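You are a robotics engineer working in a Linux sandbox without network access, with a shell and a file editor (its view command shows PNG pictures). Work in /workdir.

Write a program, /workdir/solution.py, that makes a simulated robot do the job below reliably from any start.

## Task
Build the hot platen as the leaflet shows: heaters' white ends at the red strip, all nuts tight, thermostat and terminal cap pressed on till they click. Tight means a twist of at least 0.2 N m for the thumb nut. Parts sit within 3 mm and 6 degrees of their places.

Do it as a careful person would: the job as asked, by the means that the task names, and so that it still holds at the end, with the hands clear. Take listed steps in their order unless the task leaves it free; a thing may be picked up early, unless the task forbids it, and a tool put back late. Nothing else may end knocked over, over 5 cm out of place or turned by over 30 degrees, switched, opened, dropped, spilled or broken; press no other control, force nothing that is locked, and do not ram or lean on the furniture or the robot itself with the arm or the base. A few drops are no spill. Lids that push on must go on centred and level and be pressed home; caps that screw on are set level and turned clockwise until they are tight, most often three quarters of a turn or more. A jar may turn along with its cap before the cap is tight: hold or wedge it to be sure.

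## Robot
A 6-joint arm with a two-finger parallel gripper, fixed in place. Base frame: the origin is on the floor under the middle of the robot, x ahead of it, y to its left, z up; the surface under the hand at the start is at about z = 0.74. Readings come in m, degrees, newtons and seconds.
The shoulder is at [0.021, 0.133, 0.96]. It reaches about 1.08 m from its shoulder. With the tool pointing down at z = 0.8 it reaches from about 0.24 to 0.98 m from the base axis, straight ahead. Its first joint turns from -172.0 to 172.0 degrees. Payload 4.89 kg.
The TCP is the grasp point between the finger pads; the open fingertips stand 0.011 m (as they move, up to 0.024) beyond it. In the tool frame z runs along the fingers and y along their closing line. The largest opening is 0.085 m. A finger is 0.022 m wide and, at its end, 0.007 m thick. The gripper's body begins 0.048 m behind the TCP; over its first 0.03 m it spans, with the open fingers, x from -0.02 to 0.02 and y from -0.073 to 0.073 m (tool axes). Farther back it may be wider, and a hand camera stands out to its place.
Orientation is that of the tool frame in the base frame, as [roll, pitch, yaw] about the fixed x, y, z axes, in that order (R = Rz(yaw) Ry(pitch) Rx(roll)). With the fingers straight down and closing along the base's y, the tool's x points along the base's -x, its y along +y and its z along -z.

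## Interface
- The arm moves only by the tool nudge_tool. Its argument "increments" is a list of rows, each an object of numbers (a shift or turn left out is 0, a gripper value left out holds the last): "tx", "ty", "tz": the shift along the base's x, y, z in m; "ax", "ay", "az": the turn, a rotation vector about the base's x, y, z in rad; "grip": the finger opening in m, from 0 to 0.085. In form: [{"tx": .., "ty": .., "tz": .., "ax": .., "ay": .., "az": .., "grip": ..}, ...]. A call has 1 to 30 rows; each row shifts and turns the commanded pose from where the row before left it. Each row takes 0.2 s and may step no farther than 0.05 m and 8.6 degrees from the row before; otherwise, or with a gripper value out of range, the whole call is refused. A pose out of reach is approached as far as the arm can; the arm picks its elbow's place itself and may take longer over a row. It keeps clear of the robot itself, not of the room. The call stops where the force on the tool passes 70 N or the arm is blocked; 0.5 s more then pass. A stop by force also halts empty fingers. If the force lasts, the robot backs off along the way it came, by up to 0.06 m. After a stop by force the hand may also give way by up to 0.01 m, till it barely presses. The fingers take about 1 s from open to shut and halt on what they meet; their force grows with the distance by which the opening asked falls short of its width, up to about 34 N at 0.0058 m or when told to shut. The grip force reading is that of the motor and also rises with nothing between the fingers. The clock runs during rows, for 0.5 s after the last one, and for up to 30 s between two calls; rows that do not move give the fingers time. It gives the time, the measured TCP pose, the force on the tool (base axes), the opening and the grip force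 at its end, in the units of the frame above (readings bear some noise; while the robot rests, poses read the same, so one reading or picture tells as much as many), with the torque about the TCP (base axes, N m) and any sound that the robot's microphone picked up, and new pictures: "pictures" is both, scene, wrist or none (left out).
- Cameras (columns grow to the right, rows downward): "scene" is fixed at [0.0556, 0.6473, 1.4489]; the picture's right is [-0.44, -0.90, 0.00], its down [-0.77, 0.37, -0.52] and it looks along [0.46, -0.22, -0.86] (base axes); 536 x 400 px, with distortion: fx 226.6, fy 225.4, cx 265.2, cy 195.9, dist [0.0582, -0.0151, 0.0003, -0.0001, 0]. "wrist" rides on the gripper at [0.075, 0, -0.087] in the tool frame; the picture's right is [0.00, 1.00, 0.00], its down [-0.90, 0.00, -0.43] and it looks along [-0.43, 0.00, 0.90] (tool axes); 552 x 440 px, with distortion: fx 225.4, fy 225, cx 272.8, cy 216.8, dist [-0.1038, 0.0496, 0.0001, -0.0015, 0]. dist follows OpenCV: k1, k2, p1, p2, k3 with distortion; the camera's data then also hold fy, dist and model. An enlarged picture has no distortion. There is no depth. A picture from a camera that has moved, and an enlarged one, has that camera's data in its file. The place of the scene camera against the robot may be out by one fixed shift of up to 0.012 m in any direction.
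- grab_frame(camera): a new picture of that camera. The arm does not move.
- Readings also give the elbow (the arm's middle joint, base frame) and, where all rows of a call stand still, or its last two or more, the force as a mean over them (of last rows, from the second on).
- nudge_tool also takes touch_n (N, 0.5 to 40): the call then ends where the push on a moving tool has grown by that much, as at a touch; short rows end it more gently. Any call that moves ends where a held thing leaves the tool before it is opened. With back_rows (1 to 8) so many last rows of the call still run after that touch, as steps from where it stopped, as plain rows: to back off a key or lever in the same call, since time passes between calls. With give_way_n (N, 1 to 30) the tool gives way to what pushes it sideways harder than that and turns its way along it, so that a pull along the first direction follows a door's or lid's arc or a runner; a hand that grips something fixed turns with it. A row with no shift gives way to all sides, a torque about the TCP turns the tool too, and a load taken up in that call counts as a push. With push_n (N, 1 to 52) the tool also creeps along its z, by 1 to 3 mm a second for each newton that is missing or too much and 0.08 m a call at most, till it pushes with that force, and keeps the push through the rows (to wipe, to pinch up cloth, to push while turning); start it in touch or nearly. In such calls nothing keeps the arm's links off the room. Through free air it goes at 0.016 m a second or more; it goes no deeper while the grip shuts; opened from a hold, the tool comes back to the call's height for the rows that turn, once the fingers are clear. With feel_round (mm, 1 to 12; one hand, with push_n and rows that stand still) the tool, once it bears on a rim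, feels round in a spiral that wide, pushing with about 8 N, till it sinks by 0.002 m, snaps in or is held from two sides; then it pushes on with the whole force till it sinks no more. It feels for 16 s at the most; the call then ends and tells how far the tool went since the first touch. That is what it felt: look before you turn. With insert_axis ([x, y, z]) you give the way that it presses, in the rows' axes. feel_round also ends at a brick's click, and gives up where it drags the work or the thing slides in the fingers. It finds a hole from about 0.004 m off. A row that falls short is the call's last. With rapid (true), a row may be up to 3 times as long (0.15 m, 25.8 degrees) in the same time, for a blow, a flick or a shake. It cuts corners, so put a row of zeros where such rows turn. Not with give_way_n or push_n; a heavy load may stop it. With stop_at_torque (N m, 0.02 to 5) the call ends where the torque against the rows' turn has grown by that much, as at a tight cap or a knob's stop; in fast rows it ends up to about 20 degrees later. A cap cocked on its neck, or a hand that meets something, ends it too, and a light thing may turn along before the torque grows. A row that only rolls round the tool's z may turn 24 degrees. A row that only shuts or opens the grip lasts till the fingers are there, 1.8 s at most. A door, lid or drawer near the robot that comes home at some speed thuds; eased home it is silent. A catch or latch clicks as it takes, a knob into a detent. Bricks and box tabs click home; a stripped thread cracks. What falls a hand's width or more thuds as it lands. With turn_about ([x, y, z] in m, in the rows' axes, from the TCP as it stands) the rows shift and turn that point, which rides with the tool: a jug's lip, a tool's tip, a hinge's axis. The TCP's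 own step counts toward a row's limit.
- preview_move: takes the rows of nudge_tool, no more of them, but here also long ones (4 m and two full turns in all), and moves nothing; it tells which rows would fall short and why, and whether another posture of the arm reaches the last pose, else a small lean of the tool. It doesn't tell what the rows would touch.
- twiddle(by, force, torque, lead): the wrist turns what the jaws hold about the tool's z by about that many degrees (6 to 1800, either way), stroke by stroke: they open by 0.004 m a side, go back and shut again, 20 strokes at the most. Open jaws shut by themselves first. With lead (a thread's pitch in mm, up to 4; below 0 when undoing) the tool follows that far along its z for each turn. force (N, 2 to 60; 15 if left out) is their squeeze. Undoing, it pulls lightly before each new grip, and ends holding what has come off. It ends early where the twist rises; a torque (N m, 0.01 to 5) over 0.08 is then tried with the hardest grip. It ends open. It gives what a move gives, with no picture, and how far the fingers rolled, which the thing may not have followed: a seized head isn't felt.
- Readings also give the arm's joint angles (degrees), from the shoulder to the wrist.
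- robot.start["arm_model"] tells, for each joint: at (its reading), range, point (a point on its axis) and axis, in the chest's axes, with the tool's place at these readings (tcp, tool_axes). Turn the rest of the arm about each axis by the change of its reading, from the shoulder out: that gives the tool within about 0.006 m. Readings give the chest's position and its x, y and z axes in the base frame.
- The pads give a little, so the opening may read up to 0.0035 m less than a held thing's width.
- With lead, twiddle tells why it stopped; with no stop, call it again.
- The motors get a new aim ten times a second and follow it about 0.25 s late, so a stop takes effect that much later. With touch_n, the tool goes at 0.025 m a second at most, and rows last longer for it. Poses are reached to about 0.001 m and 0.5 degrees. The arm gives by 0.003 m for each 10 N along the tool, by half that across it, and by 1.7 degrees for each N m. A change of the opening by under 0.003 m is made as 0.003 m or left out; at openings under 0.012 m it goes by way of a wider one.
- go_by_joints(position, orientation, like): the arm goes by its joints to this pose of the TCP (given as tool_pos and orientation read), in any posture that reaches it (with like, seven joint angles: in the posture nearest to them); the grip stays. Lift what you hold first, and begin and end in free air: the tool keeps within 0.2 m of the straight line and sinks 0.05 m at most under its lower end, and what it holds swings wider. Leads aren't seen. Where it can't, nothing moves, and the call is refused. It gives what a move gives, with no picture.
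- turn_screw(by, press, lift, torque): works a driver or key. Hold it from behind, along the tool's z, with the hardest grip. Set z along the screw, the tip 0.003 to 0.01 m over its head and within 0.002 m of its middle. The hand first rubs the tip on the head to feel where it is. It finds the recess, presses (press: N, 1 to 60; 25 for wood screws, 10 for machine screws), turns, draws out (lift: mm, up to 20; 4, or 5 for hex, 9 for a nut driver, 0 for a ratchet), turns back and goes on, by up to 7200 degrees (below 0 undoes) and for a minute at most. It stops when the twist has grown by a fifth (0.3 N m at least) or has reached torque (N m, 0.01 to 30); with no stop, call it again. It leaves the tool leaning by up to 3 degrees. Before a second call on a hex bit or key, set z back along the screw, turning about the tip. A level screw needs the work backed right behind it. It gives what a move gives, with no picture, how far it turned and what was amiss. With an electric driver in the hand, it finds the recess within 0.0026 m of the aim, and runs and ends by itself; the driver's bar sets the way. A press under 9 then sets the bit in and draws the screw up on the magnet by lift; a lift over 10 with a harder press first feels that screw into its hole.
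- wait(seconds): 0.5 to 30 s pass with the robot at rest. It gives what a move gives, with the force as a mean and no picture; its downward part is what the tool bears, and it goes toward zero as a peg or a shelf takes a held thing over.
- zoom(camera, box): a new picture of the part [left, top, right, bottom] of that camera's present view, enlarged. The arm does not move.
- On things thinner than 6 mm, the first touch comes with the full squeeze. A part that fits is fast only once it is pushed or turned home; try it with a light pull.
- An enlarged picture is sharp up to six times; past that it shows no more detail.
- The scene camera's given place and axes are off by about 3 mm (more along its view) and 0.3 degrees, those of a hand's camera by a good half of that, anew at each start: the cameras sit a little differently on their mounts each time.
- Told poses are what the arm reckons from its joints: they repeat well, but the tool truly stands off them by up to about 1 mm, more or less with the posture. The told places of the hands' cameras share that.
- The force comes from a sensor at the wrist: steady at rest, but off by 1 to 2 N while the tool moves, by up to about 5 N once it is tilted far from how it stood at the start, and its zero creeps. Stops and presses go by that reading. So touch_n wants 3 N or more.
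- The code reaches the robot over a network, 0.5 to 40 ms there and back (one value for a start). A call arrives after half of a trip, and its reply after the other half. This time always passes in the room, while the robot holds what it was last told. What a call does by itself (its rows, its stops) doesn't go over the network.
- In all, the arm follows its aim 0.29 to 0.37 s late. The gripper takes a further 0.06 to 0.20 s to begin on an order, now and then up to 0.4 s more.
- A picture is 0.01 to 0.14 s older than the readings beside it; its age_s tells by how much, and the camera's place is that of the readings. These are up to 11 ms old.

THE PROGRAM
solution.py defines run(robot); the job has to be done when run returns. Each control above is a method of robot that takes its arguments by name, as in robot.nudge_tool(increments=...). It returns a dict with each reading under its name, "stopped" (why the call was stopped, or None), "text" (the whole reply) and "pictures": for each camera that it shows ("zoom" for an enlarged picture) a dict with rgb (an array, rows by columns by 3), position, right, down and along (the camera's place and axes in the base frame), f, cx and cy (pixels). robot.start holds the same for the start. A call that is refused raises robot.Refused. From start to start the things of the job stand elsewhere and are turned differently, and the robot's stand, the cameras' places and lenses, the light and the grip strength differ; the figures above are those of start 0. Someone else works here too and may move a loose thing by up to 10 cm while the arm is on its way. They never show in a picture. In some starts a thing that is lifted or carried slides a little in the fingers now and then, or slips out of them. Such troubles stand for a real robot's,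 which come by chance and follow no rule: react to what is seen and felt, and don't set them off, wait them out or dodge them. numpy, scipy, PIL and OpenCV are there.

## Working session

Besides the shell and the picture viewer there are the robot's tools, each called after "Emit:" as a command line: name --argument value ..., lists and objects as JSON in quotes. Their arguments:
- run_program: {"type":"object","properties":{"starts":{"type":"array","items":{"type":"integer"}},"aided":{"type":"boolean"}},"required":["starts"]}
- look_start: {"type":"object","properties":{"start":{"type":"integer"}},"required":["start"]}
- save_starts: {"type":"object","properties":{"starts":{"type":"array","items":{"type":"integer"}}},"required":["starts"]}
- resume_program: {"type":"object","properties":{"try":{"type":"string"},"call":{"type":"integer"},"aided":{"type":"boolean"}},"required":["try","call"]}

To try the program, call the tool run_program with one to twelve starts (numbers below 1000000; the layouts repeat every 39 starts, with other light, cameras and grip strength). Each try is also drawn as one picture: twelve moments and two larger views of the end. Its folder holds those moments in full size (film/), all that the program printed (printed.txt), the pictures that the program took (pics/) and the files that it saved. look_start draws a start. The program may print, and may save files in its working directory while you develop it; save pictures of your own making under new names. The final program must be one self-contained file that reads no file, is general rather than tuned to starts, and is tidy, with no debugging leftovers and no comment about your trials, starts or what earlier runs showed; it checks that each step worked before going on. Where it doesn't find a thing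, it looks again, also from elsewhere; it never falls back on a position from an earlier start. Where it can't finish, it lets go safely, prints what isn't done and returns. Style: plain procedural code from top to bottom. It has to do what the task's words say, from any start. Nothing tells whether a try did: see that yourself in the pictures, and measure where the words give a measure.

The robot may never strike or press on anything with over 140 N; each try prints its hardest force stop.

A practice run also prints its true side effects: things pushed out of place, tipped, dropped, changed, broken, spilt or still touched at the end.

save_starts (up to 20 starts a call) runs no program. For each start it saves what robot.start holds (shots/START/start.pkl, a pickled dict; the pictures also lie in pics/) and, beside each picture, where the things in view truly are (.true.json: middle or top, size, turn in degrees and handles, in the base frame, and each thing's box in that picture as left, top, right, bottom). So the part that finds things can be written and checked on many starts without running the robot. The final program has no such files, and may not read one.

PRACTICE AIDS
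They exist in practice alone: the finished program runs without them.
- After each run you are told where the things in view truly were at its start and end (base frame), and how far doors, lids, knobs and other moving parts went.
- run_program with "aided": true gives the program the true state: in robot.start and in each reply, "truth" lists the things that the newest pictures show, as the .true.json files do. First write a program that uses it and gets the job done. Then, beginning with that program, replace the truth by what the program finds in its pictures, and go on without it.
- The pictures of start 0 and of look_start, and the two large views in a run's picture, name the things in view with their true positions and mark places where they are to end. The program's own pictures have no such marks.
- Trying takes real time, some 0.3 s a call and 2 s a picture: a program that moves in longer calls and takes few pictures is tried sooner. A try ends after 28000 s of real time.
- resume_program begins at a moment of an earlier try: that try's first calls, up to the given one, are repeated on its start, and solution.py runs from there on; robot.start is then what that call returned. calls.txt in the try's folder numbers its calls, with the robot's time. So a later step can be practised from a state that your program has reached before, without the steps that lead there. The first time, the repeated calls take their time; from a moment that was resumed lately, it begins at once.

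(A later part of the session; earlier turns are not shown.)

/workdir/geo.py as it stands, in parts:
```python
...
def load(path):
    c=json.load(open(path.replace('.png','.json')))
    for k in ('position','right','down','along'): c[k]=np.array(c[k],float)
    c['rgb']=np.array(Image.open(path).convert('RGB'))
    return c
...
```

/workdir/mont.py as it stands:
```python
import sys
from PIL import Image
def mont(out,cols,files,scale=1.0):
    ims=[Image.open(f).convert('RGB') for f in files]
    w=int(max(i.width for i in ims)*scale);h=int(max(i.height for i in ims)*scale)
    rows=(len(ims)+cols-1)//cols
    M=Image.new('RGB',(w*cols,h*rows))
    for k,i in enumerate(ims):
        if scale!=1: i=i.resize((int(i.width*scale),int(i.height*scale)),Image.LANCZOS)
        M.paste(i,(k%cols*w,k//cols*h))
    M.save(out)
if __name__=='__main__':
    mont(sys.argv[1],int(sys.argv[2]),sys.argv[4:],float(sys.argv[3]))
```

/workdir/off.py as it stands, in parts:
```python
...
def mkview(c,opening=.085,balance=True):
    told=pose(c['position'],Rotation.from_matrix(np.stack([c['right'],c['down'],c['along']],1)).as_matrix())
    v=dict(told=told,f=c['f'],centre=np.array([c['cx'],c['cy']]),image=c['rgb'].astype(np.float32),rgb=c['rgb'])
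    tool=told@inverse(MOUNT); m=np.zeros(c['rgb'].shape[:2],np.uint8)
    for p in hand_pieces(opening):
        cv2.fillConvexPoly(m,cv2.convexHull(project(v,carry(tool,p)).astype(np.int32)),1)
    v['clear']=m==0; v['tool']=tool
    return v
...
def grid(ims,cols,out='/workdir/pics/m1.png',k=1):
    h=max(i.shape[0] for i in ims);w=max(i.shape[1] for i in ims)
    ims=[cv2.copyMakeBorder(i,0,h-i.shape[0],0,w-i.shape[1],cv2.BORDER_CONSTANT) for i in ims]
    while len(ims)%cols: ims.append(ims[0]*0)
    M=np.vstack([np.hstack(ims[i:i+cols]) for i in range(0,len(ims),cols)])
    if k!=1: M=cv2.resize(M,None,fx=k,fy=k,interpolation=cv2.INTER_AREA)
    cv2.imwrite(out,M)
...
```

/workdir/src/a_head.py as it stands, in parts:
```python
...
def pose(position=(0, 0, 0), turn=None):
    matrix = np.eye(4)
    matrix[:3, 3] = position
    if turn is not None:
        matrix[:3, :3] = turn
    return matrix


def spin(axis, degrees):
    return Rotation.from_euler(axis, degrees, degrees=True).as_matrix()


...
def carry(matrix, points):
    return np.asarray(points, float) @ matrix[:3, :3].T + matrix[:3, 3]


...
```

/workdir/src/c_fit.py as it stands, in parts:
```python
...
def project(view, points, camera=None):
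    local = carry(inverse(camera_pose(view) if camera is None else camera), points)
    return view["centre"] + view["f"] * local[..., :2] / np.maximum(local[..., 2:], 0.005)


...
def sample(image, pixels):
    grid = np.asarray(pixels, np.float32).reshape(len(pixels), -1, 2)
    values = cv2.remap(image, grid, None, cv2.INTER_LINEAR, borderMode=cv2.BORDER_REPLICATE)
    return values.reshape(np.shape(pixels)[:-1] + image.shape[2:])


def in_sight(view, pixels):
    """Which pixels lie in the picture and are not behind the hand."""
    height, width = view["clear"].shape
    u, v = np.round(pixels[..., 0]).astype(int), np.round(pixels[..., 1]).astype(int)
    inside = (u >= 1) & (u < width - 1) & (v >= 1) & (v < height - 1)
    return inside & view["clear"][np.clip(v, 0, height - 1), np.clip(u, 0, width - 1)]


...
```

Emit:
run_program --starts '[0,3,4,10,45,50,56,58,91,96,14,88]' --aided true

```text
start 0: the program ran to its end; ended at 23 s after 29 calls; force stops 0; side effects: none; picture: runs/014_start0/film.png
truly, at the start (base frame, m): cartridge heater middle [0.315, 0.697, 0.75], turned 104.0 degrees; cartridge heater middle [0.414, 0.706, 0.758], turned -22.0 degrees; cartridge heater middle [0.448, 0.693, 0.758], turned -22.0 degrees; cartridge heater middle [0.481, 0.68, 0.758], turned -22.0 degrees; heat sensor middle [0.658, 0.707, 0.754], turned 56.0 degrees; copper clamp bar middle [0.155, 0.851, 0.745], turned 36.0 degrees; insulating block middle [0.488, 0.829, 0.746], turned -46.0 degrees; copper clamp bar middle [0.339, 0.516, 0.745], turned 154.0 degrees; insulating block middle [0.33, 0.875, 0.746], turned 41.0 degrees; platen cover middle [0.904, 0.37, 0.767], turned -76.0 degrees; white spacer middle [0.457, 0.464,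 0.747], turned 151.0 degrees; white spacer middle [0.556, 0.733, 0.747], turned 144.0 degrees; white spacer middle [0.714, 0.579, 0.747], turned -91.0 degrees; safety thermostat middle [0.657, 0.577, 0.749], turned -93.0 degrees; terminal cap middle [0.718, 0.192, 0.749], turned -112.0 degrees; thumb nut middle [0.527, 0.393, 0.747], turned 17.0 degrees
truly, at the end (base frame, m): cartridge heater middle [0.315, 0.697, 0.75], turned 104.0 degrees; cartridge heater middle [0.414, 0.706, 0.758], turned -22.0 degrees; cartridge heater middle [0.448, 0.693, 0.758], turned -22.0 degrees; cartridge heater middle [0.481, 0.68, 0.758], turned -22.0 degrees; copper clamp bar middle [0.155, 0.851, 0.745], turned 36.0 degrees; insulating block middle [0.488, 0.829, 0.746], turned -46.0 degrees; copper clamp bar middle [0.339, 0.516, 0.745], turned 154.0 degrees; insulating block middle [0.33, 0.875, 0.746], turned 41.0 degrees; platen cover middle [0.904, 0.37, 0.767], turned -76.0 degrees; white spacer middle [0.457, 0.464, 0.747], turned 151.0 degrees; white spacer middle [0.556, 0.733, 0.747], turned 144.0 degrees; white spacer middle [0.714, 0.579, 0.747], turned -91.0 degrees; safety thermostat middle [0.657, 0.577, 0.749], turned -93.0 degrees; terminal cap middle [0.718, 0.192, 0.749], turned -112.0 degrees; thumb nut middle [0.527, 0.393, 0.747], turned 17.0 degrees; thumb nut middle [0.551, 0.315, 0.747], turned 156.0 degrees
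-1.1615080694231534 93.33154880650662
None None None None None None None None None None None None None None

start 3: the program ran to its end; ended at 28 s after 33 calls; force stops 0; side effects: none; picture: runs/014_start3/film.png
truly, at the start (base frame, m): cartridge heater middle [0.519, 0.8, 0.746], turned -158.0 degrees; cartridge heater middle [0.472, 0.649, 0.758], turned -43.0 degrees; cartridge heater middle [0.498, 0.624, 0.758], turned -43.0 degrees; cartridge heater middle [0.524, 0.599, 0.758], turned -43.0 degrees; heat sensor middle [0.754, 0.519, 0.754], turned -33.0 degrees; copper clamp bar middle [0.277, 0.557, 0.745], turned 40.0 degrees; insulating block middle [0.332, 0.421, 0.746], turned 129.0 degrees; copper clamp bar middle [0.303, 0.707, 0.745], turned -134.0 degrees; insulating block middle [0.221, 0.806, 0.746], turned -159.0 degrees; platen cover middle [0.875, 0.242, 0.767], turned 37.0 degrees; white spacer middle [0.506, 0.318, 0.747], turned 87.0 degrees; white spacer middle [0.613, 0.315, 0.747], turned 172.0 degrees; white spacer middle [0.422, 0.422, 0.747], turned -100.0 degrees; white spacer middle [0.608, 0.266, 0.747], turned 98.0 degrees; safety thermostat middle [0.71, 0.502, 0.749], turned 86.0 degrees; terminal cap middle [0.701, 0.225, 0.749], turned -60.0 degrees
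truly, at the end (base frame, m): cartridge heater middle [0.472, 0.649, 0.758], turned -43.0 degrees; cartridge heater middle [0.498, 0.624, 0.758], turned -43.0 degrees; cartridge heater middle [0.524, 0.599, 0.758], turned -43.0 degrees; insulating block middle [0.332, 0.421, 0.746], turned 129.0 degrees; insulating block middle [0.221, 0.806, 0.746], turned -159.0 degrees; platen cover middle [0.875, 0.242, 0.767], turned 37.0 degrees; terminal cap middle [0.701, 0.225, 0.749], turned -60.0 degrees
-7.569976024123902 96.73472208719316
None None None None None None None None None None None None None None None None

start 4: the program ran to its end; ended at 21 s after 25 calls; force stops 0; side effects: none; picture: runs/014_start4/film.png
truly, at the start (base frame, m): cartridge heater middle [0.904, 0.319, 0.746], turned 63.0 degrees; cartridge heater middle [0.832, 0.245, 0.758], turned -73.0 degrees; cartridge heater middle [0.842, 0.211, 0.758], turned -73.0 degrees; cartridge heater middle [0.853, 0.176, 0.758], turned -73.0 degrees; heat sensor middle [0.797, -0.201, 0.754], turned 118.0 degrees; copper clamp bar middle [0.696, 0.469, 0.745], turned 2.0 degrees; insulating block middle [0.962, 0.169, 0.746], turned 92.0 degrees; copper clamp bar middle [0.89, 0.365, 0.745], turned 171.0 degrees; insulating block middle [0.986, 0.463, 0.746], turned -32.0 degrees; platen cover middle [0.982, -0.329, 0.767], turned 158.0 degrees; white spacer middle [0.64, 0.042, 0.747], turned 54.0 degrees; white spacer middle [0.662, 0.13, 0.747], turned -125.0 degrees; white spacer middle [0.603, 0.122, 0.747], turned -33.0 degrees; white spacer middle [0.769, -0.105, 0.747], turned -127.0 degrees; safety thermostat middle [0.958, -0.175, 0.749], turned 94.0 degrees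; terminal cap middle [0.696, -0.219, 0.749], turned 19.0 degrees
truly, at the end (base frame, m): heat sensor middle [0.797, -0.201, 0.754], turned 118.0 degrees; platen cover middle [0.982, -0.329, 0.767], turned 158.0 degrees; white spacer middle [0.64, 0.042, 0.747], turned 54.0 degrees; white spacer middle [0.662, 0.13, 0.747], turned -125.0 degrees; white spacer middle [0.603, 0.122, 0.747], turned -33.0 degrees; white spacer middle [0.769, -0.105, 0.747], turned -127.0 degrees; terminal cap middle [0.696, -0.219, 0.749], turned 19.0 degrees; thumb nut middle [0.663, -0.134, 0.747], turned -77.0 degrees; thumb nut middle [0.72, -0.151, 0.747], turned 165.0 degrees; thumb nut middle [0.611, -0.104, 0.747], turned -99.0 degrees; heater plate middle [0.77, 0.02, 0.78], turned -90.0 degrees
-34.729874204030196 44.79540996083929
None None None None None None None None None None None None

start 10: the program ran to its end; ended at 39 s after 45 calls; force stops 0; side effects: none; picture: runs/014_start10/film.png
truly, at the start (base frame, m): cartridge heater middle [0.461, 0.751, 0.758], turned -44.0 degrees; cartridge heater middle [0.487, 0.726, 0.758], turned -44.0 degrees; cartridge heater middle [0.513, 0.701, 0.758], turned -44.0 degrees; cartridge heater middle [0.539, 0.676, 0.758], turned -44.0 degrees; heat sensor middle [0.714, 0.622, 0.754], turned 2.0 degrees; copper clamp bar middle [0.382, 0.549, 0.745], turned 25.0 degrees; insulating block middle [0.356, 0.782, 0.746], turned 46.0 degrees; copper clamp bar middle [0.453, 0.948, 0.745], turned -22.0 degrees; insulating block middle [0.213, 0.759, 0.746], turned 56.0 degrees; platen cover middle [0.927, 0.325, 0.767], turned -177.0 degrees; white spacer middle [0.736, 0.405, 0.747], turned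 -35.0 degrees; white spacer middle [0.766, 0.445, 0.747], turned 129.0 degrees; white spacer middle [0.453, 0.419, 0.747], turned 135.0 degrees; white spacer middle [0.745, 0.595, 0.747], turned -106.0 degrees; safety thermostat middle [0.794, 0.515, 0.749], turned 143.0 degrees; terminal cap middle [0.708, 0.245, 0.749], turned 6.0 degrees
truly, at the end (base frame, m): cartridge heater middle [0.461, 0.751, 0.758], turned -44.0 degrees; cartridge heater middle [0.487, 0.726, 0.758], turned -44.0 degrees; cartridge heater middle [0.513, 0.701, 0.758], turned -44.0 degrees; cartridge heater middle [0.539, 0.676, 0.758], turned -44.0 degrees; heat sensor middle [0.714, 0.622, 0.754], turned 2.0 degrees; copper clamp bar middle [0.382, 0.549, 0.745], turned 25.0 degrees; insulating block middle [0.356, 0.782, 0.746], turned 46.0 degrees; copper clamp bar middle [0.453, 0.948, 0.745], turned -22.0 degrees; insulating block middle [0.213, 0.759, 0.746], turned 56.0 degrees; platen cover middle [0.927, 0.325, 0.767], turned -177.0 degrees; white spacer middle [0.736, 0.405, 0.747], turned -35.0 degrees; white spacer middle [0.766, 0.445, 0.747], turned 129.0 degrees; white spacer middle [0.453, 0.419, 0.747], turned 135.0 degrees; white spacer middle [0.745, 0.595, 0.747], turned -106.0 degrees; safety thermostat middle [0.794, 0.515, 0.749], turned 143.0 degrees; terminal cap middle [0.708, 0.245, 0.749], turned 6.0 degrees
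-1.8364464328637053 147.06022378452266
None None None None None None None None None None None None None None None None None None None None None None

start 45: the program ran to its end; ended at 30 s after 33 calls; force stops 0; side effects: none; picture: runs/014_start45/film.png
truly, at the start (base frame, m): cartridge heater middle [0.33, 0.845, 0.758], turned 155.0 degrees; cartridge heater middle [0.35, 0.688, 0.758], turned -46.0 degrees; cartridge heater middle [0.375, 0.662, 0.758], turned -46.0 degrees; cartridge heater middle [0.4, 0.636, 0.758], turned -46.0 degrees; heat sensor middle [0.577, 0.571, 0.754], turned 166.0 degrees; copper clamp bar middle [0.266, 0.617, 0.745], turned -45.0 degrees; insulating block middle [0.282, 0.826, 0.746], turned 28.0 degrees; copper clamp bar middle [0.221, 0.519, 0.745], turned -74.0 degrees; insulating block middle [0.105, 0.713, 0.746], turned 64.0 degrees; platen cover middle [0.797, 0.329, 0.767], turned -100.0 degrees; white spacer middle [0.576, 0.395, 0.747], turned 50.0 degrees; white spacer middle [0.54, 0.55, 0.747], turned 47.0 degrees; safety thermostat middle [0.592, 0.636, 0.749], turned -130.0 degrees; terminal cap middle [0.575, 0.158, 0.749], turned 22.0 degrees; thumb nut middle [0.463, 0.313, 0.747], turned -81.0 degrees; thumb nut middle [0.526, 0.339, 0.747], turned -157.0 degrees
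truly, at the end (base frame, m): cartridge heater middle [0.4, 0.636, 0.758], turned -46.0 degrees; insulating block middle [0.282, 0.826, 0.746], turned 28.0 degrees; insulating block middle [0.105, 0.713, 0.746], turned 64.0 degrees; platen cover middle [0.797, 0.329, 0.767], turned -100.0 degrees; terminal cap middle [0.575, 0.158, 0.749], turned 22.0 degrees; thumb nut middle [0.463, 0.313, 0.747], turned -81.0 degrees; thumb nut middle [0.526, 0.339, 0.747], turned -157.0 degrees; thumb nut middle [0.613, 0.456, 0.747], turned -115.0 degrees; thumb nut middle [0.59, 0.344, 0.747], turned -154.0 degrees
-9.666048263363853 97.89805435352972
None None None None None None None None None None None None None None None None

start 50: the program ran to its end; ended at 25 s after 29 calls; force stops 0; side effects: none; picture: runs/014_start50/film.png
truly, at the start (base frame, m): cartridge heater middle [0.337, 0.757, 0.758], turned -4.0 degrees; cartridge heater middle [0.405, 0.663, 0.758], turned -64.0 degrees; cartridge heater middle [0.421, 0.631, 0.758], turned -64.0 degrees; cartridge heater middle [0.437, 0.599, 0.758], turned -64.0 degrees; heat sensor middle [0.432, 0.445, 0.754], turned -48.0 degrees; copper clamp bar middle [0.348, 0.462, 0.745], turned 132.0 degrees; insulating block middle [0.309, 0.752, 0.746], turned -155.0 degrees; copper clamp bar middle [0.183, 0.679, 0.745], turned 142.0 degrees; insulating block middle [0.245, 0.876, 0.746], turned 79.0 degrees; platen cover middle [0.788, 0.201, 0.767], turned 46.0 degrees; white spacer middle [0.562, 0.312, 0.747], turned -174.0 degrees; white spacer middle [0.845, 0.341, 0.747], turned -57.0 degrees; white spacer middle [0.68, 0.413, 0.747], turned -58.0 degrees; safety thermostat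 middle [0.671, 0.567, 0.749], turned -29.0 degrees; terminal cap middle [0.587, 0.267, 0.749], turned -66.0 degrees; thumb nut middle [0.443, 0.359, 0.747], turned -66.0 degrees
truly, at the end (base frame, m): cartridge heater middle [0.337, 0.757, 0.758], turned -4.0 degrees; cartridge heater middle [0.405, 0.663, 0.758], turned -64.0 degrees; cartridge heater middle [0.421, 0.631, 0.758], turned -64.0 degrees; cartridge heater middle [0.437, 0.599, 0.758], turned -64.0 degrees; copper clamp bar middle [0.348, 0.462, 0.745], turned 132.0 degrees; insulating block middle [0.309, 0.752, 0.746], turned -155.0 degrees; copper clamp bar middle [0.183, 0.679, 0.745], turned 142.0 degrees; insulating block middle [0.245, 0.876, 0.746], turned 79.0 degrees; platen cover middle [0.788, 0.201, 0.767], turned 46.0 degrees; terminal cap middle [0.587, 0.267, 0.749], turned -66.0 degrees; thumb nut middle [0.443, 0.359, 0.747], turned -66.0 degrees; thumb nut middle [0.521, 0.347, 0.747], turned -36.0 degrees; thumb nut middle [0.644, 0.53, 0.747], turned 41.0 degrees; thumb nut middle [0.646, 0.351, 0.747], turned -25.0 degrees
-5.267386828406981 97.17382061795207
None None None None None None None None None None None None None None

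start 56: the program ran to its end; ended at 26 s after 29 calls; force stops 0; side effects: none; picture: runs/014_start56/film.png
truly, at the start (base frame, m): cartridge heater middle [0.269, 0.801, 0.75], turned 37.0 degrees; cartridge heater middle [0.343, 0.751, 0.758], turned -36.0 degrees; cartridge heater middle [0.372, 0.73, 0.758], turned -36.0 degrees; cartridge heater middle [0.402, 0.709, 0.758], turned -36.0 degrees; heat sensor middle [0.247, 0.544, 0.746], turned 104.0 degrees; copper clamp bar middle [0.24, 0.617, 0.745], turned -62.0 degrees; insulating block middle [0.161, 0.579, 0.746], turned 124.0 degrees; copper clamp bar middle [0.059, 0.777, 0.745], turned -179.0 degrees; insulating block middle [0.24, 0.921, 0.746], turned -27.0 degrees; platen cover middle [0.828, 0.332, 0.767], turned -32.0 degrees; white spacer middle [0.612, 0.583, 0.747], turned -167.0 degrees; white spacer middle [0.507, 0.202, 0.747], turned -10.0 degrees; white spacer middle [0.69, 0.572, 0.747], turned 53.0 degrees; white spacer middle [0.299, 0.492, 0.747], turned 103.0 degrees; safety thermostat middle [0.526, 0.685, 0.749], turned -58.0 degrees; terminal cap middle [0.398, 0.307, 0.749], turned 10.0 degrees
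truly, at the end (base frame, m): cartridge heater middle [0.269, 0.801, 0.75], turned 37.0 degrees; cartridge heater middle [0.343, 0.751, 0.758], turned -36.0 degrees; cartridge heater middle [0.372, 0.73, 0.758], turned -36.0 degrees; cartridge heater middle [0.402, 0.709, 0.758], turned -36.0 degrees; heat sensor middle [0.247, 0.544, 0.746], turned 104.0 degrees; copper clamp bar middle [0.24, 0.617, 0.745], turned -62.0 degrees; insulating block middle [0.161, 0.579, 0.746], turned 124.0 degrees; copper clamp bar middle [0.059, 0.777, 0.745], turned -179.0 degrees; insulating block middle [0.24, 0.921, 0.746], turned -27.0 degrees; platen cover middle [0.828, 0.332, 0.767], turned -32.0 degrees; white spacer middle [0.612, 0.583, 0.747], turned -167.0 degrees; white spacer middle [0.507, 0.202, 0.747], turned -10.0 degrees; white spacer middle [0.69, 0.572, 0.747], turned 53.0 degrees; white spacer middle [0.299, 0.492, 0.747], turned 103.0 degrees; safety thermostat middle [0.526, 0.685, 0.749], turned -58.0 degrees; terminal cap middle [0.398, 0.307, 0.749], turned 10.0 degrees
10.057929258917207 103.92006854478359
None None None None None None None None None None None None None None

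start 58: the program ran to its end; ended at 27 s after 29 calls; force stops 0; side effects: none; picture: runs/014_start58/film.png
truly, at the start (base frame, m): cartridge heater middle [0.329, 0.808, 0.758], turned -42.0 degrees; cartridge heater middle [0.356, 0.784, 0.758], turned -42.0 degrees; cartridge heater middle [0.383, 0.76, 0.758], turned -42.0 degrees; cartridge heater middle [0.434, 0.678, 0.746], turned 145.0 degrees; heat sensor middle [0.505, 0.601, 0.754], turned -76.0 degrees; copper clamp bar middle [0.251, 0.622, 0.745], turned 64.0 degrees; insulating block middle [0.179, 0.692, 0.746], turned 51.0 degrees; copper clamp bar middle [0.037, 0.81, 0.745], turned -136.0 degrees; insulating block middle [0.169, 0.843, 0.746], turned 44.0 degrees; platen cover middle [0.786, 0.404, 0.767], turned -149.0 degrees; white spacer middle [0.552, 0.683, 0.747], turned -125.0 degrees; white spacer middle [0.564, 0.283, 0.747], turned 34.0 degrees; white spacer middle [0.608, 0.31, 0.747], turned 144.0 degrees; white spacer middle [0.388, 0.333, 0.747], turned -129.0 degrees; safety thermostat middle [0.558, 0.627, 0.749], turned 143.0 degrees; terminal cap middle [0.625, 0.259, 0.749], turned 166.0 degrees
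truly, at the end (base frame, m): cartridge heater middle [0.329, 0.808, 0.758], turned -42.0 degrees; cartridge heater middle [0.356, 0.784, 0.758], turned -42.0 degrees; cartridge heater middle [0.383, 0.76, 0.758], turned -42.0 degrees; cartridge heater middle [0.434, 0.678, 0.746], turned 145.0 degrees; copper clamp bar middle [0.251, 0.622, 0.745], turned 64.0 degrees; insulating block middle [0.179, 0.692, 0.746], turned 51.0 degrees; copper clamp bar middle [0.037, 0.81, 0.745], turned -136.0 degrees; insulating block middle [0.169, 0.843, 0.746], turned 44.0 degrees; platen cover middle [0.786, 0.404, 0.767], turned -149.0 degrees; white spacer middle [0.552, 0.683, 0.747], turned -125.0 degrees; white spacer middle [0.564, 0.283, 0.747], turned 34.0 degrees; white spacer middle [0.608, 0.31, 0.747], turned 144.0 degrees; white spacer middle [0.388, 0.333, 0.747], turned -129.0 degrees; safety thermostat middle [0.558, 0.627, 0.749], turned 143.0 degrees; terminal cap middle [0.625, 0.259, 0.749], turned 166.0 degrees; thumb nut middle [0.45, 0.364, 0.747], turned -156.0 degrees
0.5115328617932073 104.07225571746528
None None None None None None None None None None None None None None

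start 91: the program ran to its end; ended at 32 s after 37 calls; force stops 0; side effects: none; picture: runs/014_start91/film.png
truly, at the start (base frame, m): cartridge heater middle [0.402, 0.835, 0.746], turned -50.0 degrees; cartridge heater middle [0.398, 0.734, 0.758], turned -65.0 degrees; cartridge heater middle [0.413, 0.701, 0.758], turned -65.0 degrees; cartridge heater middle [0.428, 0.668, 0.758], turned -65.0 degrees; copper clamp bar middle [0.181, 0.705, 0.745], turned -117.0 degrees; insulating block middle [0.312, 0.533, 0.746], turned -53.0 degrees; copper clamp bar middle [0.356, 0.849, 0.745], turned 41.0 degrees; insulating block middle [0.208, 0.924, 0.746], turned -77.0 degrees; platen cover middle [0.837, 0.36, 0.767], turned -117.0 degrees; white spacer middle [0.592, 0.596, 0.747], turned -142.0 degrees; white spacer middle [0.669, 0.191, 0.747], turned -1.0 degrees; safety thermostat middle [0.648, 0.628, 0.749], turned 161.0 degrees; terminal cap middle [0.597, 0.325, 0.749], turned 15.0 degrees; thumb nut middle [0.634, 0.493, 0.747], turned 169.0 degrees; thumb nut middle [0.524, 0.335, 0.747], turned -157.0 degrees; thumb nut middle [0.588, 0.418, 0.747], turned -68.0 degrees
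truly, at the end (base frame, m): cartridge heater middle [0.402, 0.835, 0.746], turned -50.0 degrees; cartridge heater middle [0.398, 0.734, 0.758], turned -65.0 degrees; cartridge heater middle [0.413, 0.701, 0.758], turned -65.0 degrees; cartridge heater middle [0.428, 0.668, 0.758], turned -65.0 degrees; copper clamp bar middle [0.181, 0.705, 0.745], turned -117.0 degrees; insulating block middle [0.312, 0.533, 0.746], turned -53.0 degrees; copper clamp bar middle [0.356, 0.849, 0.745], turned 41.0 degrees; insulating block middle [0.208, 0.924, 0.746], turned -77.0 degrees; platen cover middle [0.837, 0.36, 0.767], turned -117.0 degrees; white spacer middle [0.669, 0.191, 0.747], turned -1.0 degrees; terminal cap middle [0.597, 0.325, 0.749], turned 15.0 degrees; thumb nut middle [0.634, 0.493, 0.747], turned 169.0 degrees; thumb nut middle [0.524, 0.335, 0.747], turned -157.0 degrees; thumb nut middle [0.588, 0.418, 0.747], turned -68.0 degrees; thumb nut middle [0.636, 0.37, 0.747], turned -32.0 degrees
-4.487647517092215 115.5717529411209
None None None None None None None None None None None None None None None None None None

start 96: the program ran to its end; ended at 30 s after 33 calls; force stops 0; side effects: none; picture: runs/014_start96/film.png
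truly, at the start (base frame, m): cartridge heater middle [0.291, 0.748, 0.758], turned -87.0 degrees; cartridge heater middle [0.422, 0.695, 0.758], turned -45.0 degrees; cartridge heater middle [0.448, 0.67, 0.758], turned -45.0 degrees; cartridge heater middle [0.473, 0.644, 0.758], turned -45.0 degrees; heat sensor middle [0.349, 0.521, 0.754], turned 119.0 degrees; copper clamp bar middle [0.25, 0.547, 0.745], turned -39.0 degrees; insulating block middle [0.311, 0.767, 0.746], turned 33.0 degrees; copper clamp bar middle [0.382, 0.603, 0.745], turned -44.0 degrees; insulating block middle [0.242, 0.907, 0.746], turned -74.0 degrees; platen cover middle [0.826, 0.225, 0.767], turned 163.0 degrees; safety thermostat middle [0.663, 0.637, 0.749], turned -92.0 degrees; terminal cap middle [0.693, 0.346, 0.749], turned -55.0 degrees; thumb nut middle [0.557, 0.305, 0.747], turned 143.0 degrees; thumb nut middle [0.458, 0.313, 0.747], turned -45.0 degrees; thumb nut middle [0.508, 0.343, 0.747], turned -116.0 degrees; thumb nut middle [0.639, 0.354, 0.747], turned -45.0 degrees
truly, at the end (base frame, m): cartridge heater middle [0.422, 0.695, 0.758], turned -45.0 degrees; cartridge heater middle [0.448, 0.67, 0.758], turned -45.0 degrees; cartridge heater middle [0.473, 0.644, 0.758], turned -45.0 degrees; copper clamp bar middle [0.25, 0.547, 0.745], turned -39.0 degrees; copper clamp bar middle [0.382, 0.603, 0.745], turned -44.0 degrees; platen cover middle [0.826, 0.225, 0.767], turned 163.0 degrees; terminal cap middle [0.693, 0.346, 0.749], turned -55.0 degrees; thumb nut middle [0.557, 0.305, 0.747], turned 143.0 degrees; thumb nut middle [0.458, 0.313, 0.747], turned -45.0 degrees; thumb nut middle [0.508, 0.343, 0.747], turned -116.0 degrees; thumb nut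 middle [0.639, 0.354, 0.747], turned -45.0 degrees
-6.10512979317273 104.9336559547959
None None None None None None None None None None None None None None None None

start 14: the program ran to its end; ended at 22 s after 25 calls; force stops 0; side effects: none; picture: runs/014_start14/film.png
truly, at the start (base frame, m): cartridge heater middle [0.653, 0.49, 0.746], turned 143.0 degrees; cartridge heater middle [0.633, 0.328, 0.758], turned -47.0 degrees; cartridge heater middle [0.657, 0.302, 0.758], turned -47.0 degrees; cartridge heater middle [0.681, 0.275, 0.758], turned -47.0 degrees; heat sensor middle [0.538, 0.263, 0.764], turned 28.0 degrees; copper clamp bar middle [0.569, 0.236, 0.745], turned -41.0 degrees; insulating block middle [0.614, 0.505, 0.746], turned 43.0 degrees; copper clamp bar middle [0.591, 0.117, 0.745], turned -50.0 degrees; insulating block middle [0.578, 0.637, 0.746], turned 62.0 degrees; platen cover middle [1.066, -0.067, 0.767], turned 35.0 degrees; white spacer middle [0.743, 0.059, 0.747], turned 16.0 degrees; white spacer middle [0.974, 0.068, 0.747], turned -66.0 degrees; white spacer middle [0.859, -0.08, 0.747], turned 19.0 degrees; white spacer middle [0.669, 0.029, 0.747], turned -63.0 degrees; safety thermostat middle [0.979, 0.194, 0.749], turned 158.0 degrees; terminal cap middle [0.875, -0.127, 0.749], turned -23.0 degrees
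truly, at the end (base frame, m): cartridge heater middle [0.653, 0.49, 0.746], turned 143.0 degrees; cartridge heater middle [0.633, 0.328, 0.758], turned -47.0 degrees; cartridge heater middle [0.657, 0.302, 0.758], turned -47.0 degrees; cartridge heater middle [0.681, 0.275, 0.758], turned -47.0 degrees; copper clamp bar middle [0.569, 0.236, 0.745], turned -41.0 degrees; insulating block middle [0.614, 0.505, 0.746], turned 43.0 degrees; copper clamp bar middle [0.591, 0.117, 0.745], turned -50.0 degrees; insulating block middle [0.578, 0.637, 0.746], turned 62.0 degrees; platen cover middle [1.066, -0.067, 0.767], turned 35.0 degrees; white spacer middle [0.743, 0.059, 0.747], turned 16.0 degrees; white spacer middle [0.974, 0.068, 0.747], turned -66.0 degrees; white spacer middle [0.859, -0.08, 0.747], turned 19.0 degrees; white spacer middle [0.669, 0.029, 0.747], turned -63.0 degrees; safety thermostat middle [0.979, 0.194, 0.749], turned 158.0 degrees; terminal cap middle [0.875, -0.127, 0.749], turned -23.0 degrees; thumb nut middle [0.808, -0.022, 0.747], turned 122.0 degrees
-18.233777455908644 64.86644390757769
None None None None None None None None None None None None

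start 88: the program ran to its end; ended at 25 s after 29 calls; force stops 0; side effects: none; picture: runs/014_start88/film.png
truly, at the start (base frame, m): cartridge heater middle [0.461, 0.751, 0.758], turned -44.0 degrees; cartridge heater middle [0.487, 0.726, 0.758], turned -44.0 degrees; cartridge heater middle [0.513, 0.701, 0.758], turned -44.0 degrees; cartridge heater middle [0.539, 0.676, 0.758], turned -44.0 degrees; heat sensor middle [0.714, 0.622, 0.754], turned 2.0 degrees; copper clamp bar middle [0.382, 0.549, 0.745], turned 25.0 degrees; insulating block middle [0.356, 0.782, 0.746], turned 46.0 degrees; copper clamp bar middle [0.453, 0.948, 0.745], turned -22.0 degrees; insulating block middle [0.213, 0.759, 0.746], turned 56.0 degrees; platen cover middle [0.927, 0.325, 0.767], turned -177.0 degrees; white spacer middle [0.736, 0.405, 0.747], turned -35.0 degrees; white spacer middle [0.766, 0.445, 0.747], turned 129.0 degrees; white spacer middle [0.453, 0.419, 0.747], turned 135.0 degrees; white spacer middle [0.745, 0.595, 0.747], turned -106.0 degrees; safety thermostat middle [0.794, 0.515, 0.749], turned 143.0 degrees; terminal cap middle [0.708, 0.245, 0.749], turned 6.0 degrees
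truly, at the end (base frame, m): cartridge heater middle [0.461, 0.751, 0.758], turned -44.0 degrees; cartridge heater middle [0.487, 0.726, 0.758], turned -44.0 degrees; cartridge heater middle [0.513, 0.701, 0.758], turned -44.0 degrees; cartridge heater middle [0.539, 0.676, 0.758], turned -44.0 degrees; heat sensor middle [0.714, 0.622, 0.754], turned 2.0 degrees; copper clamp bar middle [0.382, 0.549, 0.745], turned 25.0 degrees; insulating block middle [0.356, 0.782, 0.746], turned 46.0 degrees; copper clamp bar middle [0.453, 0.948, 0.745], turned -22.0 degrees; insulating block middle [0.213, 0.759, 0.746], turned 56.0 degrees; platen cover middle [0.927, 0.325, 0.767], turned -177.0 degrees; white spacer middle [0.736, 0.405, 0.747], turned -35.0 degrees; white spacer middle [0.766, 0.445, 0.747], turned 129.0 degrees; white spacer middle [0.453, 0.419, 0.747], turned 135.0 degrees; white spacer middle [0.745, 0.595, 0.747], turned -106.0 degrees; safety thermostat middle [0.794, 0.515, 0.749], turned 143.0 degrees; terminal cap middle [0.708, 0.245, 0.749], turned 6.0 degrees
-0.7981399864290658 94.24613118585037
None None None None None None None None None None None None None None
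```

```bash
cd /workdir && cat > /tmp/v.py <<'E'
from off import *
import pickle
ims=[]
for s,idx in ((0,(1,3,10,12)),(3,(3,4,11,14)),(50,(1,3,9,12)),(91,(2,4,12,15)),(96,(2,4,10,13))):
    d=pickle.load(open(f'runs/014_start{s}/data.pkl','rb'))
    for i in idx: ims.append(d[i]['pic']['rgb'][:,:,::-1])
grid(ims,4,k=.7)
E
PYTHONPATH=$PYTHONPATH:/workdir python3 /tmp/v.py
```

```text
(no output)
```

View /workdir/pics/m1.png

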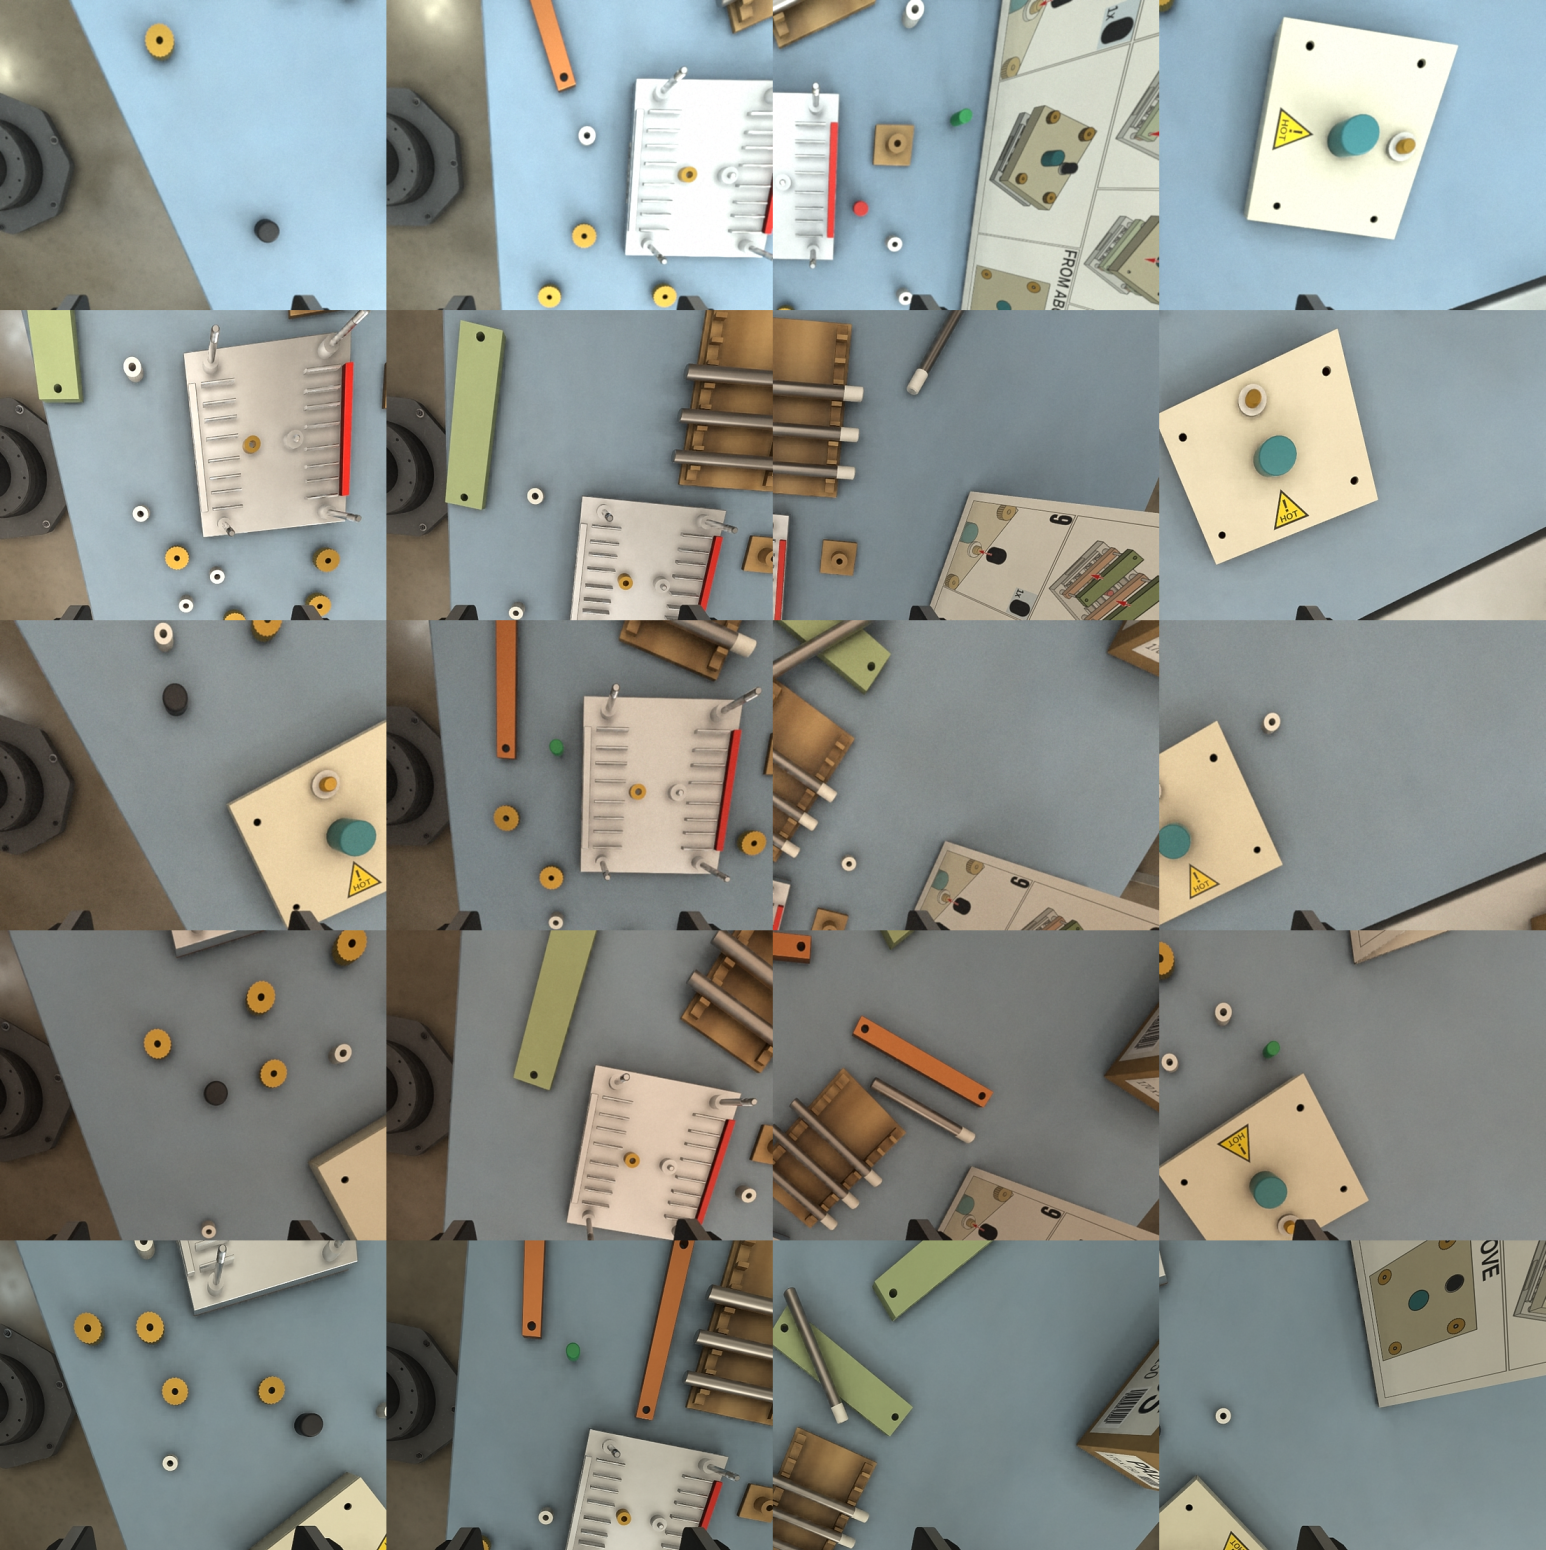

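```bash
cd /workdir && cat >> off.py <<'E'
import pickle
NAMES={'cartridge heater':'heater','heat sensor':'sensor','copper clamp bar':'bar','insulating block':'block','platen cover':'cover','white spacer':'spacer','safety thermostat':'thermostat','terminal cap':'cap','thumb nut':'nut','heater plate':'base','heater stand':'tray','sensor stand':'holder'}
def survey_data(s,run='014'):
    D=pickle.load(open(f'/workdir/runs/{run}_start{s}/data.pkl','rb')); T={}
    for d in D:
        for t in d['truth'] or []:
            if t['name'] in NAMES: T[(NAMES[t['name']],)+tuple(np.round(t['centre'][:2],2))]=t
    U=[]
    for k,t in T.items():
        if not any(n==k[0] and np.linalg.norm(np.array(u['centre'])-t['centre'])<.01 for n,u in U): U.append((k[0],t))
    return D,U
E
cat > /tmp/col.py <<'E'
from off import *
import collections
np.set_printoptions(precision=2,suppress=True,linewidth=200)
S=collections.defaultdict(list)
for s in (0,3,4,10,45,50,56,58,91,96,14,88):
    D,U=survey_data(s); tabs=[]
    for d in D:
        v=mkview(d['pic']); L=np.log(cv2.GaussianBlur(v['image'],(0,0),1)+8)
        small=L[::6,::6].reshape(-1,3); blue=small[:,2]-small[:,0]
        tab=np.median(small[blue>np.percentile(blue,75)],0); tabs.append(tab)
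        for k,t in U:
            P=pose(t['centre'],spin('z',t['yaw'])); h=t['size'][2]/2
            pts={'nut':[(.008,0,h),(-.008,0,h),(0,.008,h)],'spacer':[(.0058,0,h),(-.0058,0,h),(0,.0058,h),(0,-.0058,h)],'heater':[(0,y,0) for y in (-.03,0,.03)],'bar':[(x,0,h) for x in (-.05,0,.05)],'block':[(x,0,h) for x in (-.05,0,.05)],'base':[(.05,0,-.024),(-.05,0,-.024)],'holder':[(.014,.014,-.005),(-.014,-.014,-.005)],'tray':[(0,0,-.005),(.01,0,-.005),(.0,0.02,-.005)]}.get(k,[(0,0,h)])
            for kk,pp in [(k,pts)]+([('covertop',[(.05,0,0),(-.05,0,0)])] if k=='cover' else []):
                px=project(v,carry(P,pp))
                if in_sight(v,px).all():
                    c=np.median(sample(L,px[:,None])[:,0],0)-tab; S[kk].append([c[0]-c[1],c[2]-c[1],c[1]])
    tabs=np.array(tabs); print(s,collections.Counter(k for k,_ in U).total(),np.exp(np.median(tabs,0)).round(),'rg',np.percentile(tabs[:,0]-tabs[:,1],[0,50,100]),'bg',np.percentile(tabs[:,2]-tabs[:,1],[0,50,100]),'l',np.exp(np.percentile(tabs[:,1],[0,100])).round())
for k,x in S.items(): print('%-10s'%k,len(x),*np.percentile(x,[3,50,97],axis=0).T)
E
PYTHONPATH=$PYTHONPATH:/workdir python3 /tmp/col.py
```

```text
0 17 [167. 201. 220.] rg [-0.19 -0.18 -0.17] bg [0.09 0.09 0.1 ] l [177. 218.]
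3 16 [146. 161. 167.] rg [-0.1  -0.1  -0.09] bg [0.03 0.04 0.04] l [145. 187.]
4 16 [119. 136. 145.] rg [-0.14 -0.13 -0.13] bg [0.06 0.06 0.07] l [124. 154.]
10 16 [142. 156. 172.] rg [-0.11 -0.1   0.09] bg [-0.11  0.1   0.1 ] l [109. 186.]
45 18 [133. 150. 152.] rg [-0.13 -0.12 -0.11] bg [0.   0.01 0.02] l [141. 172.]
50 17 [136. 143. 144.] rg [-0.06 -0.06 -0.05] bg [-0.    0.01  0.01] l [127. 160.]
56 16 [118. 127. 132.] rg [-0.08 -0.07 -0.06] bg [0.02 0.04 0.04] l [112. 139.]
58 16 [113. 138. 162.] rg [-0.21 -0.2  -0.19] bg [0.15 0.16 0.16] l [123. 160.]
91 19 [133. 136. 134.] rg [-0.02 -0.02  0.18] bg [-0.22 -0.02 -0.02] l [ 73. 151.]
96 20 [127. 143. 146.] rg [-0.12 -0.12 -0.11] bg [0.01 0.02 0.02] l [125. 155.]
14 16 [130. 147. 165.] rg [-0.13 -0.12 -0.12] bg [0.12 0.12 0.12] l [141. 179.]
88 16 [125. 146. 168.] rg [-0.16 -0.15 -0.15] bg [0.14 0.14 0.14] l [134. 159.]
cap        23 [0.13 0.15 0.16] [-0.11 -0.09 -0.08] [-1.01 -0.9  -0.83]
nut        25 [0.31 0.37 0.39] [-0.89 -0.87 -0.81] [-0.14  0.    0.11]
spacer     107 [0.08 0.14 0.17] [-0.15 -0.12 -0.07] [0.   0.29 0.44]
bar        36 [0.57 0.6  0.62] [-0.61 -0.6  -0.57] [-0.39 -0.24 -0.15]
heater     77 [0.17 0.19 0.2 ] [-0.18 -0.15 -0.13] [-0.51  0.02  0.31]
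block      28 [0.06 0.06 0.07] [-0.4  -0.39 -0.38] [0.08 0.16 0.19]
sensor     27 [-0.64 -0.55 -0.5 ] [-0.58 -0.55 -0.49] [-0.1  -0.04  0.02]
thermostat 16 [1.07 1.13 1.19] [-0.19 -0.17 -0.15] [-0.79 -0.74 -0.64]
cover      16 [-0.4  -0.37 -0.29] [-0.08 -0.07 -0.06] [-0.2  -0.16 -0.03]
covertop   14 [0.16 0.17 0.18] [-0.24 -0.22 -0.19] [0.24 0.29 0.38]
```

```bash
cd /workdir && cat > /tmp/col.py <<'E'
from off import *
np.set_printoptions(precision=2,suppress=True,linewidth=200)
P={(0,10):dict(leaf=(1120,200),leafcover=(1010,170),leafnut=(1087,133),holder=(882,155),strip=(833,180),base=(800,130),tray=(830,15),icon=(1130,5)),
(3,4):dict(tray=(740,345),rail=(712,345),base=(690,610),floor=(420,330),socket=(620,583)),(3,11):dict(leaf=(1040,510),holder=(826,570),heater=(930,360),white=(917,381),tray=(805,350)),
(96,13):dict(leaf=(1500,1380),leafcover=(1440,1280),leafnut=(1452,1328)),(96,10):dict(box=(1130,1490),heater=(820,1360),h2=(795,1310),h3=(810,1485)),(3,14):dict(hot=(1283,518),term=(1253,398),other=(1510,600)),(0,12):dict(hot=(1285,115),cover=(1330,70),term=(1404,146))}
for (s,i),pts in P.items():
    D,U=survey_data(s); L=np.log(cv2.GaussianBlur(D[i]['pic']['rgb'].astype(np.float32),(0,0),1.5)+8)
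    small=L[::6,::6].reshape(-1,3); blue=small[:,2]-small[:,0]; tab=np.median(small[blue>np.percentile(blue,75)],0)
    for k,(u,v) in pts.items():
        c=L[int(v%310.1/.7),int(u%386.4/.7)]-tab; print(k,np.array([c[0]-c[1],c[2]-c[1],c[1]]),end='; ')
    print()
E
PYTHONPATH=$PYTHONPATH:/workdir python3 /tmp/col.py; ls runs/004_start1/pics runs/005_start1/pics runs/006_start1/pics | grep png | tr '\n' ' '
```

```text
leaf [ 0.16 -0.16  0.21]; leafcover [ 0.18 -0.26 -0.38]; leafnut [ 0.37 -0.67 -0.48]; holder [ 0.34 -0.44 -0.1 ]; strip [ 1.27 -0.18 -0.77]; base [ 0.15 -0.1   0.31]; tray [ 0.33 -0.42 -0.12]; icon [ 0.1 -0.1  0.1]; 
tray [ 0.37 -0.51 -0.34]; rail [ 0.38 -0.5  -0.85]; base [ 0.15 -0.12 -1.39]; floor [ 0.21 -0.23 -0.45]; socket [ 0.32 -0.62  0.01]; 
leaf [ 0.16 -0.17  0.15]; holder [ 0.34 -0.47 -0.08]; heater [ 0.2  -0.17 -0.36]; white [ 0.16 -0.14  0.39]; tray [ 0.34 -0.46 -0.01]; 
leaf [ 0.15 -0.14  0.18]; leafcover [ 0.18 -0.26 -0.12]; leafnut [ 0.36 -0.7  -0.47]; 
box [ 0.02 -0.01 -0.18]; heater [ 0.18 -0.16 -0.16]; h2 [ 0.18 -0.16 -0.29]; h3 [ 0.36 -0.43 -0.72]; 
hot [ 0.2  -1.04 -0.04]; term [ 0.38 -0.88 -0.35]; other [ 0.13 -0.13  0.16]; 
hot [ 0.21 -1.21  0.15]; cover [ 0.18 -0.15  0.25]; term [ 0.37 -0.88 -0.36]; 
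000_scene.png 000_wrist.png 001_wrist.png 002_zoom.png 003_zoom.png 004_zoom.png 005_zoom.png 006_zoom.png 007_zoom.png 008_zoom.png 009_zoom.png 010_zoom.png 011_zoom.png 012_zoom.png 014_zoom.png 015_wrist.png 016_zoom.png 017_zoom.png 018_wrist.png 019_zoom.png 020_zoom.png 021_wrist.png 023_zoom.png 024_zoom.png 025_wrist.png 026_zoom.png 027_zoom.png 028_wrist.png 030_zoom.png 031_zoom.png 000_scene.png 000_wrist.png 002_zoom.png 004_zoom.png 007_zoom.png 009_zoom.png 011_zoom.png 014_zoom.png 016_zoom.png 018_zoom.png 021_zoom.png 023_zoom.png 025_zoom.png 028_zoom.png 030_zoom.png 032_zoom.png 035_zoom.png 037_zoom.png 040_zoom.png 042_zoom.png 044_zoom.png 047_zoom.png 049_zoom.png 051_zoom.png 000_scene.png 000_wrist.png 031_zoom.png 033_wrist.png 039_wrist.png 044_zoom.png 046_wrist.png 052_wrist.png 058_wrist.png 067_zoom.png 079_zoom.png 091_zoom.png 104_zoom.png 116_zoom.png 128_wrist.png 129_zoom.png 140_wrist.png 141_zoom.png 153_wrist.png 154_zoom.png 
```

```bash
cd /workdir && python3 mont.py pics/m1.png 8 0.36 runs/005_start1/pics/*zoom.png runs/004_start1/pics/0{02,03,04,05,06,07,08,09,10,11,12,14,16,17,19,20,23}_zoom.png
```

```text
(no output)
```

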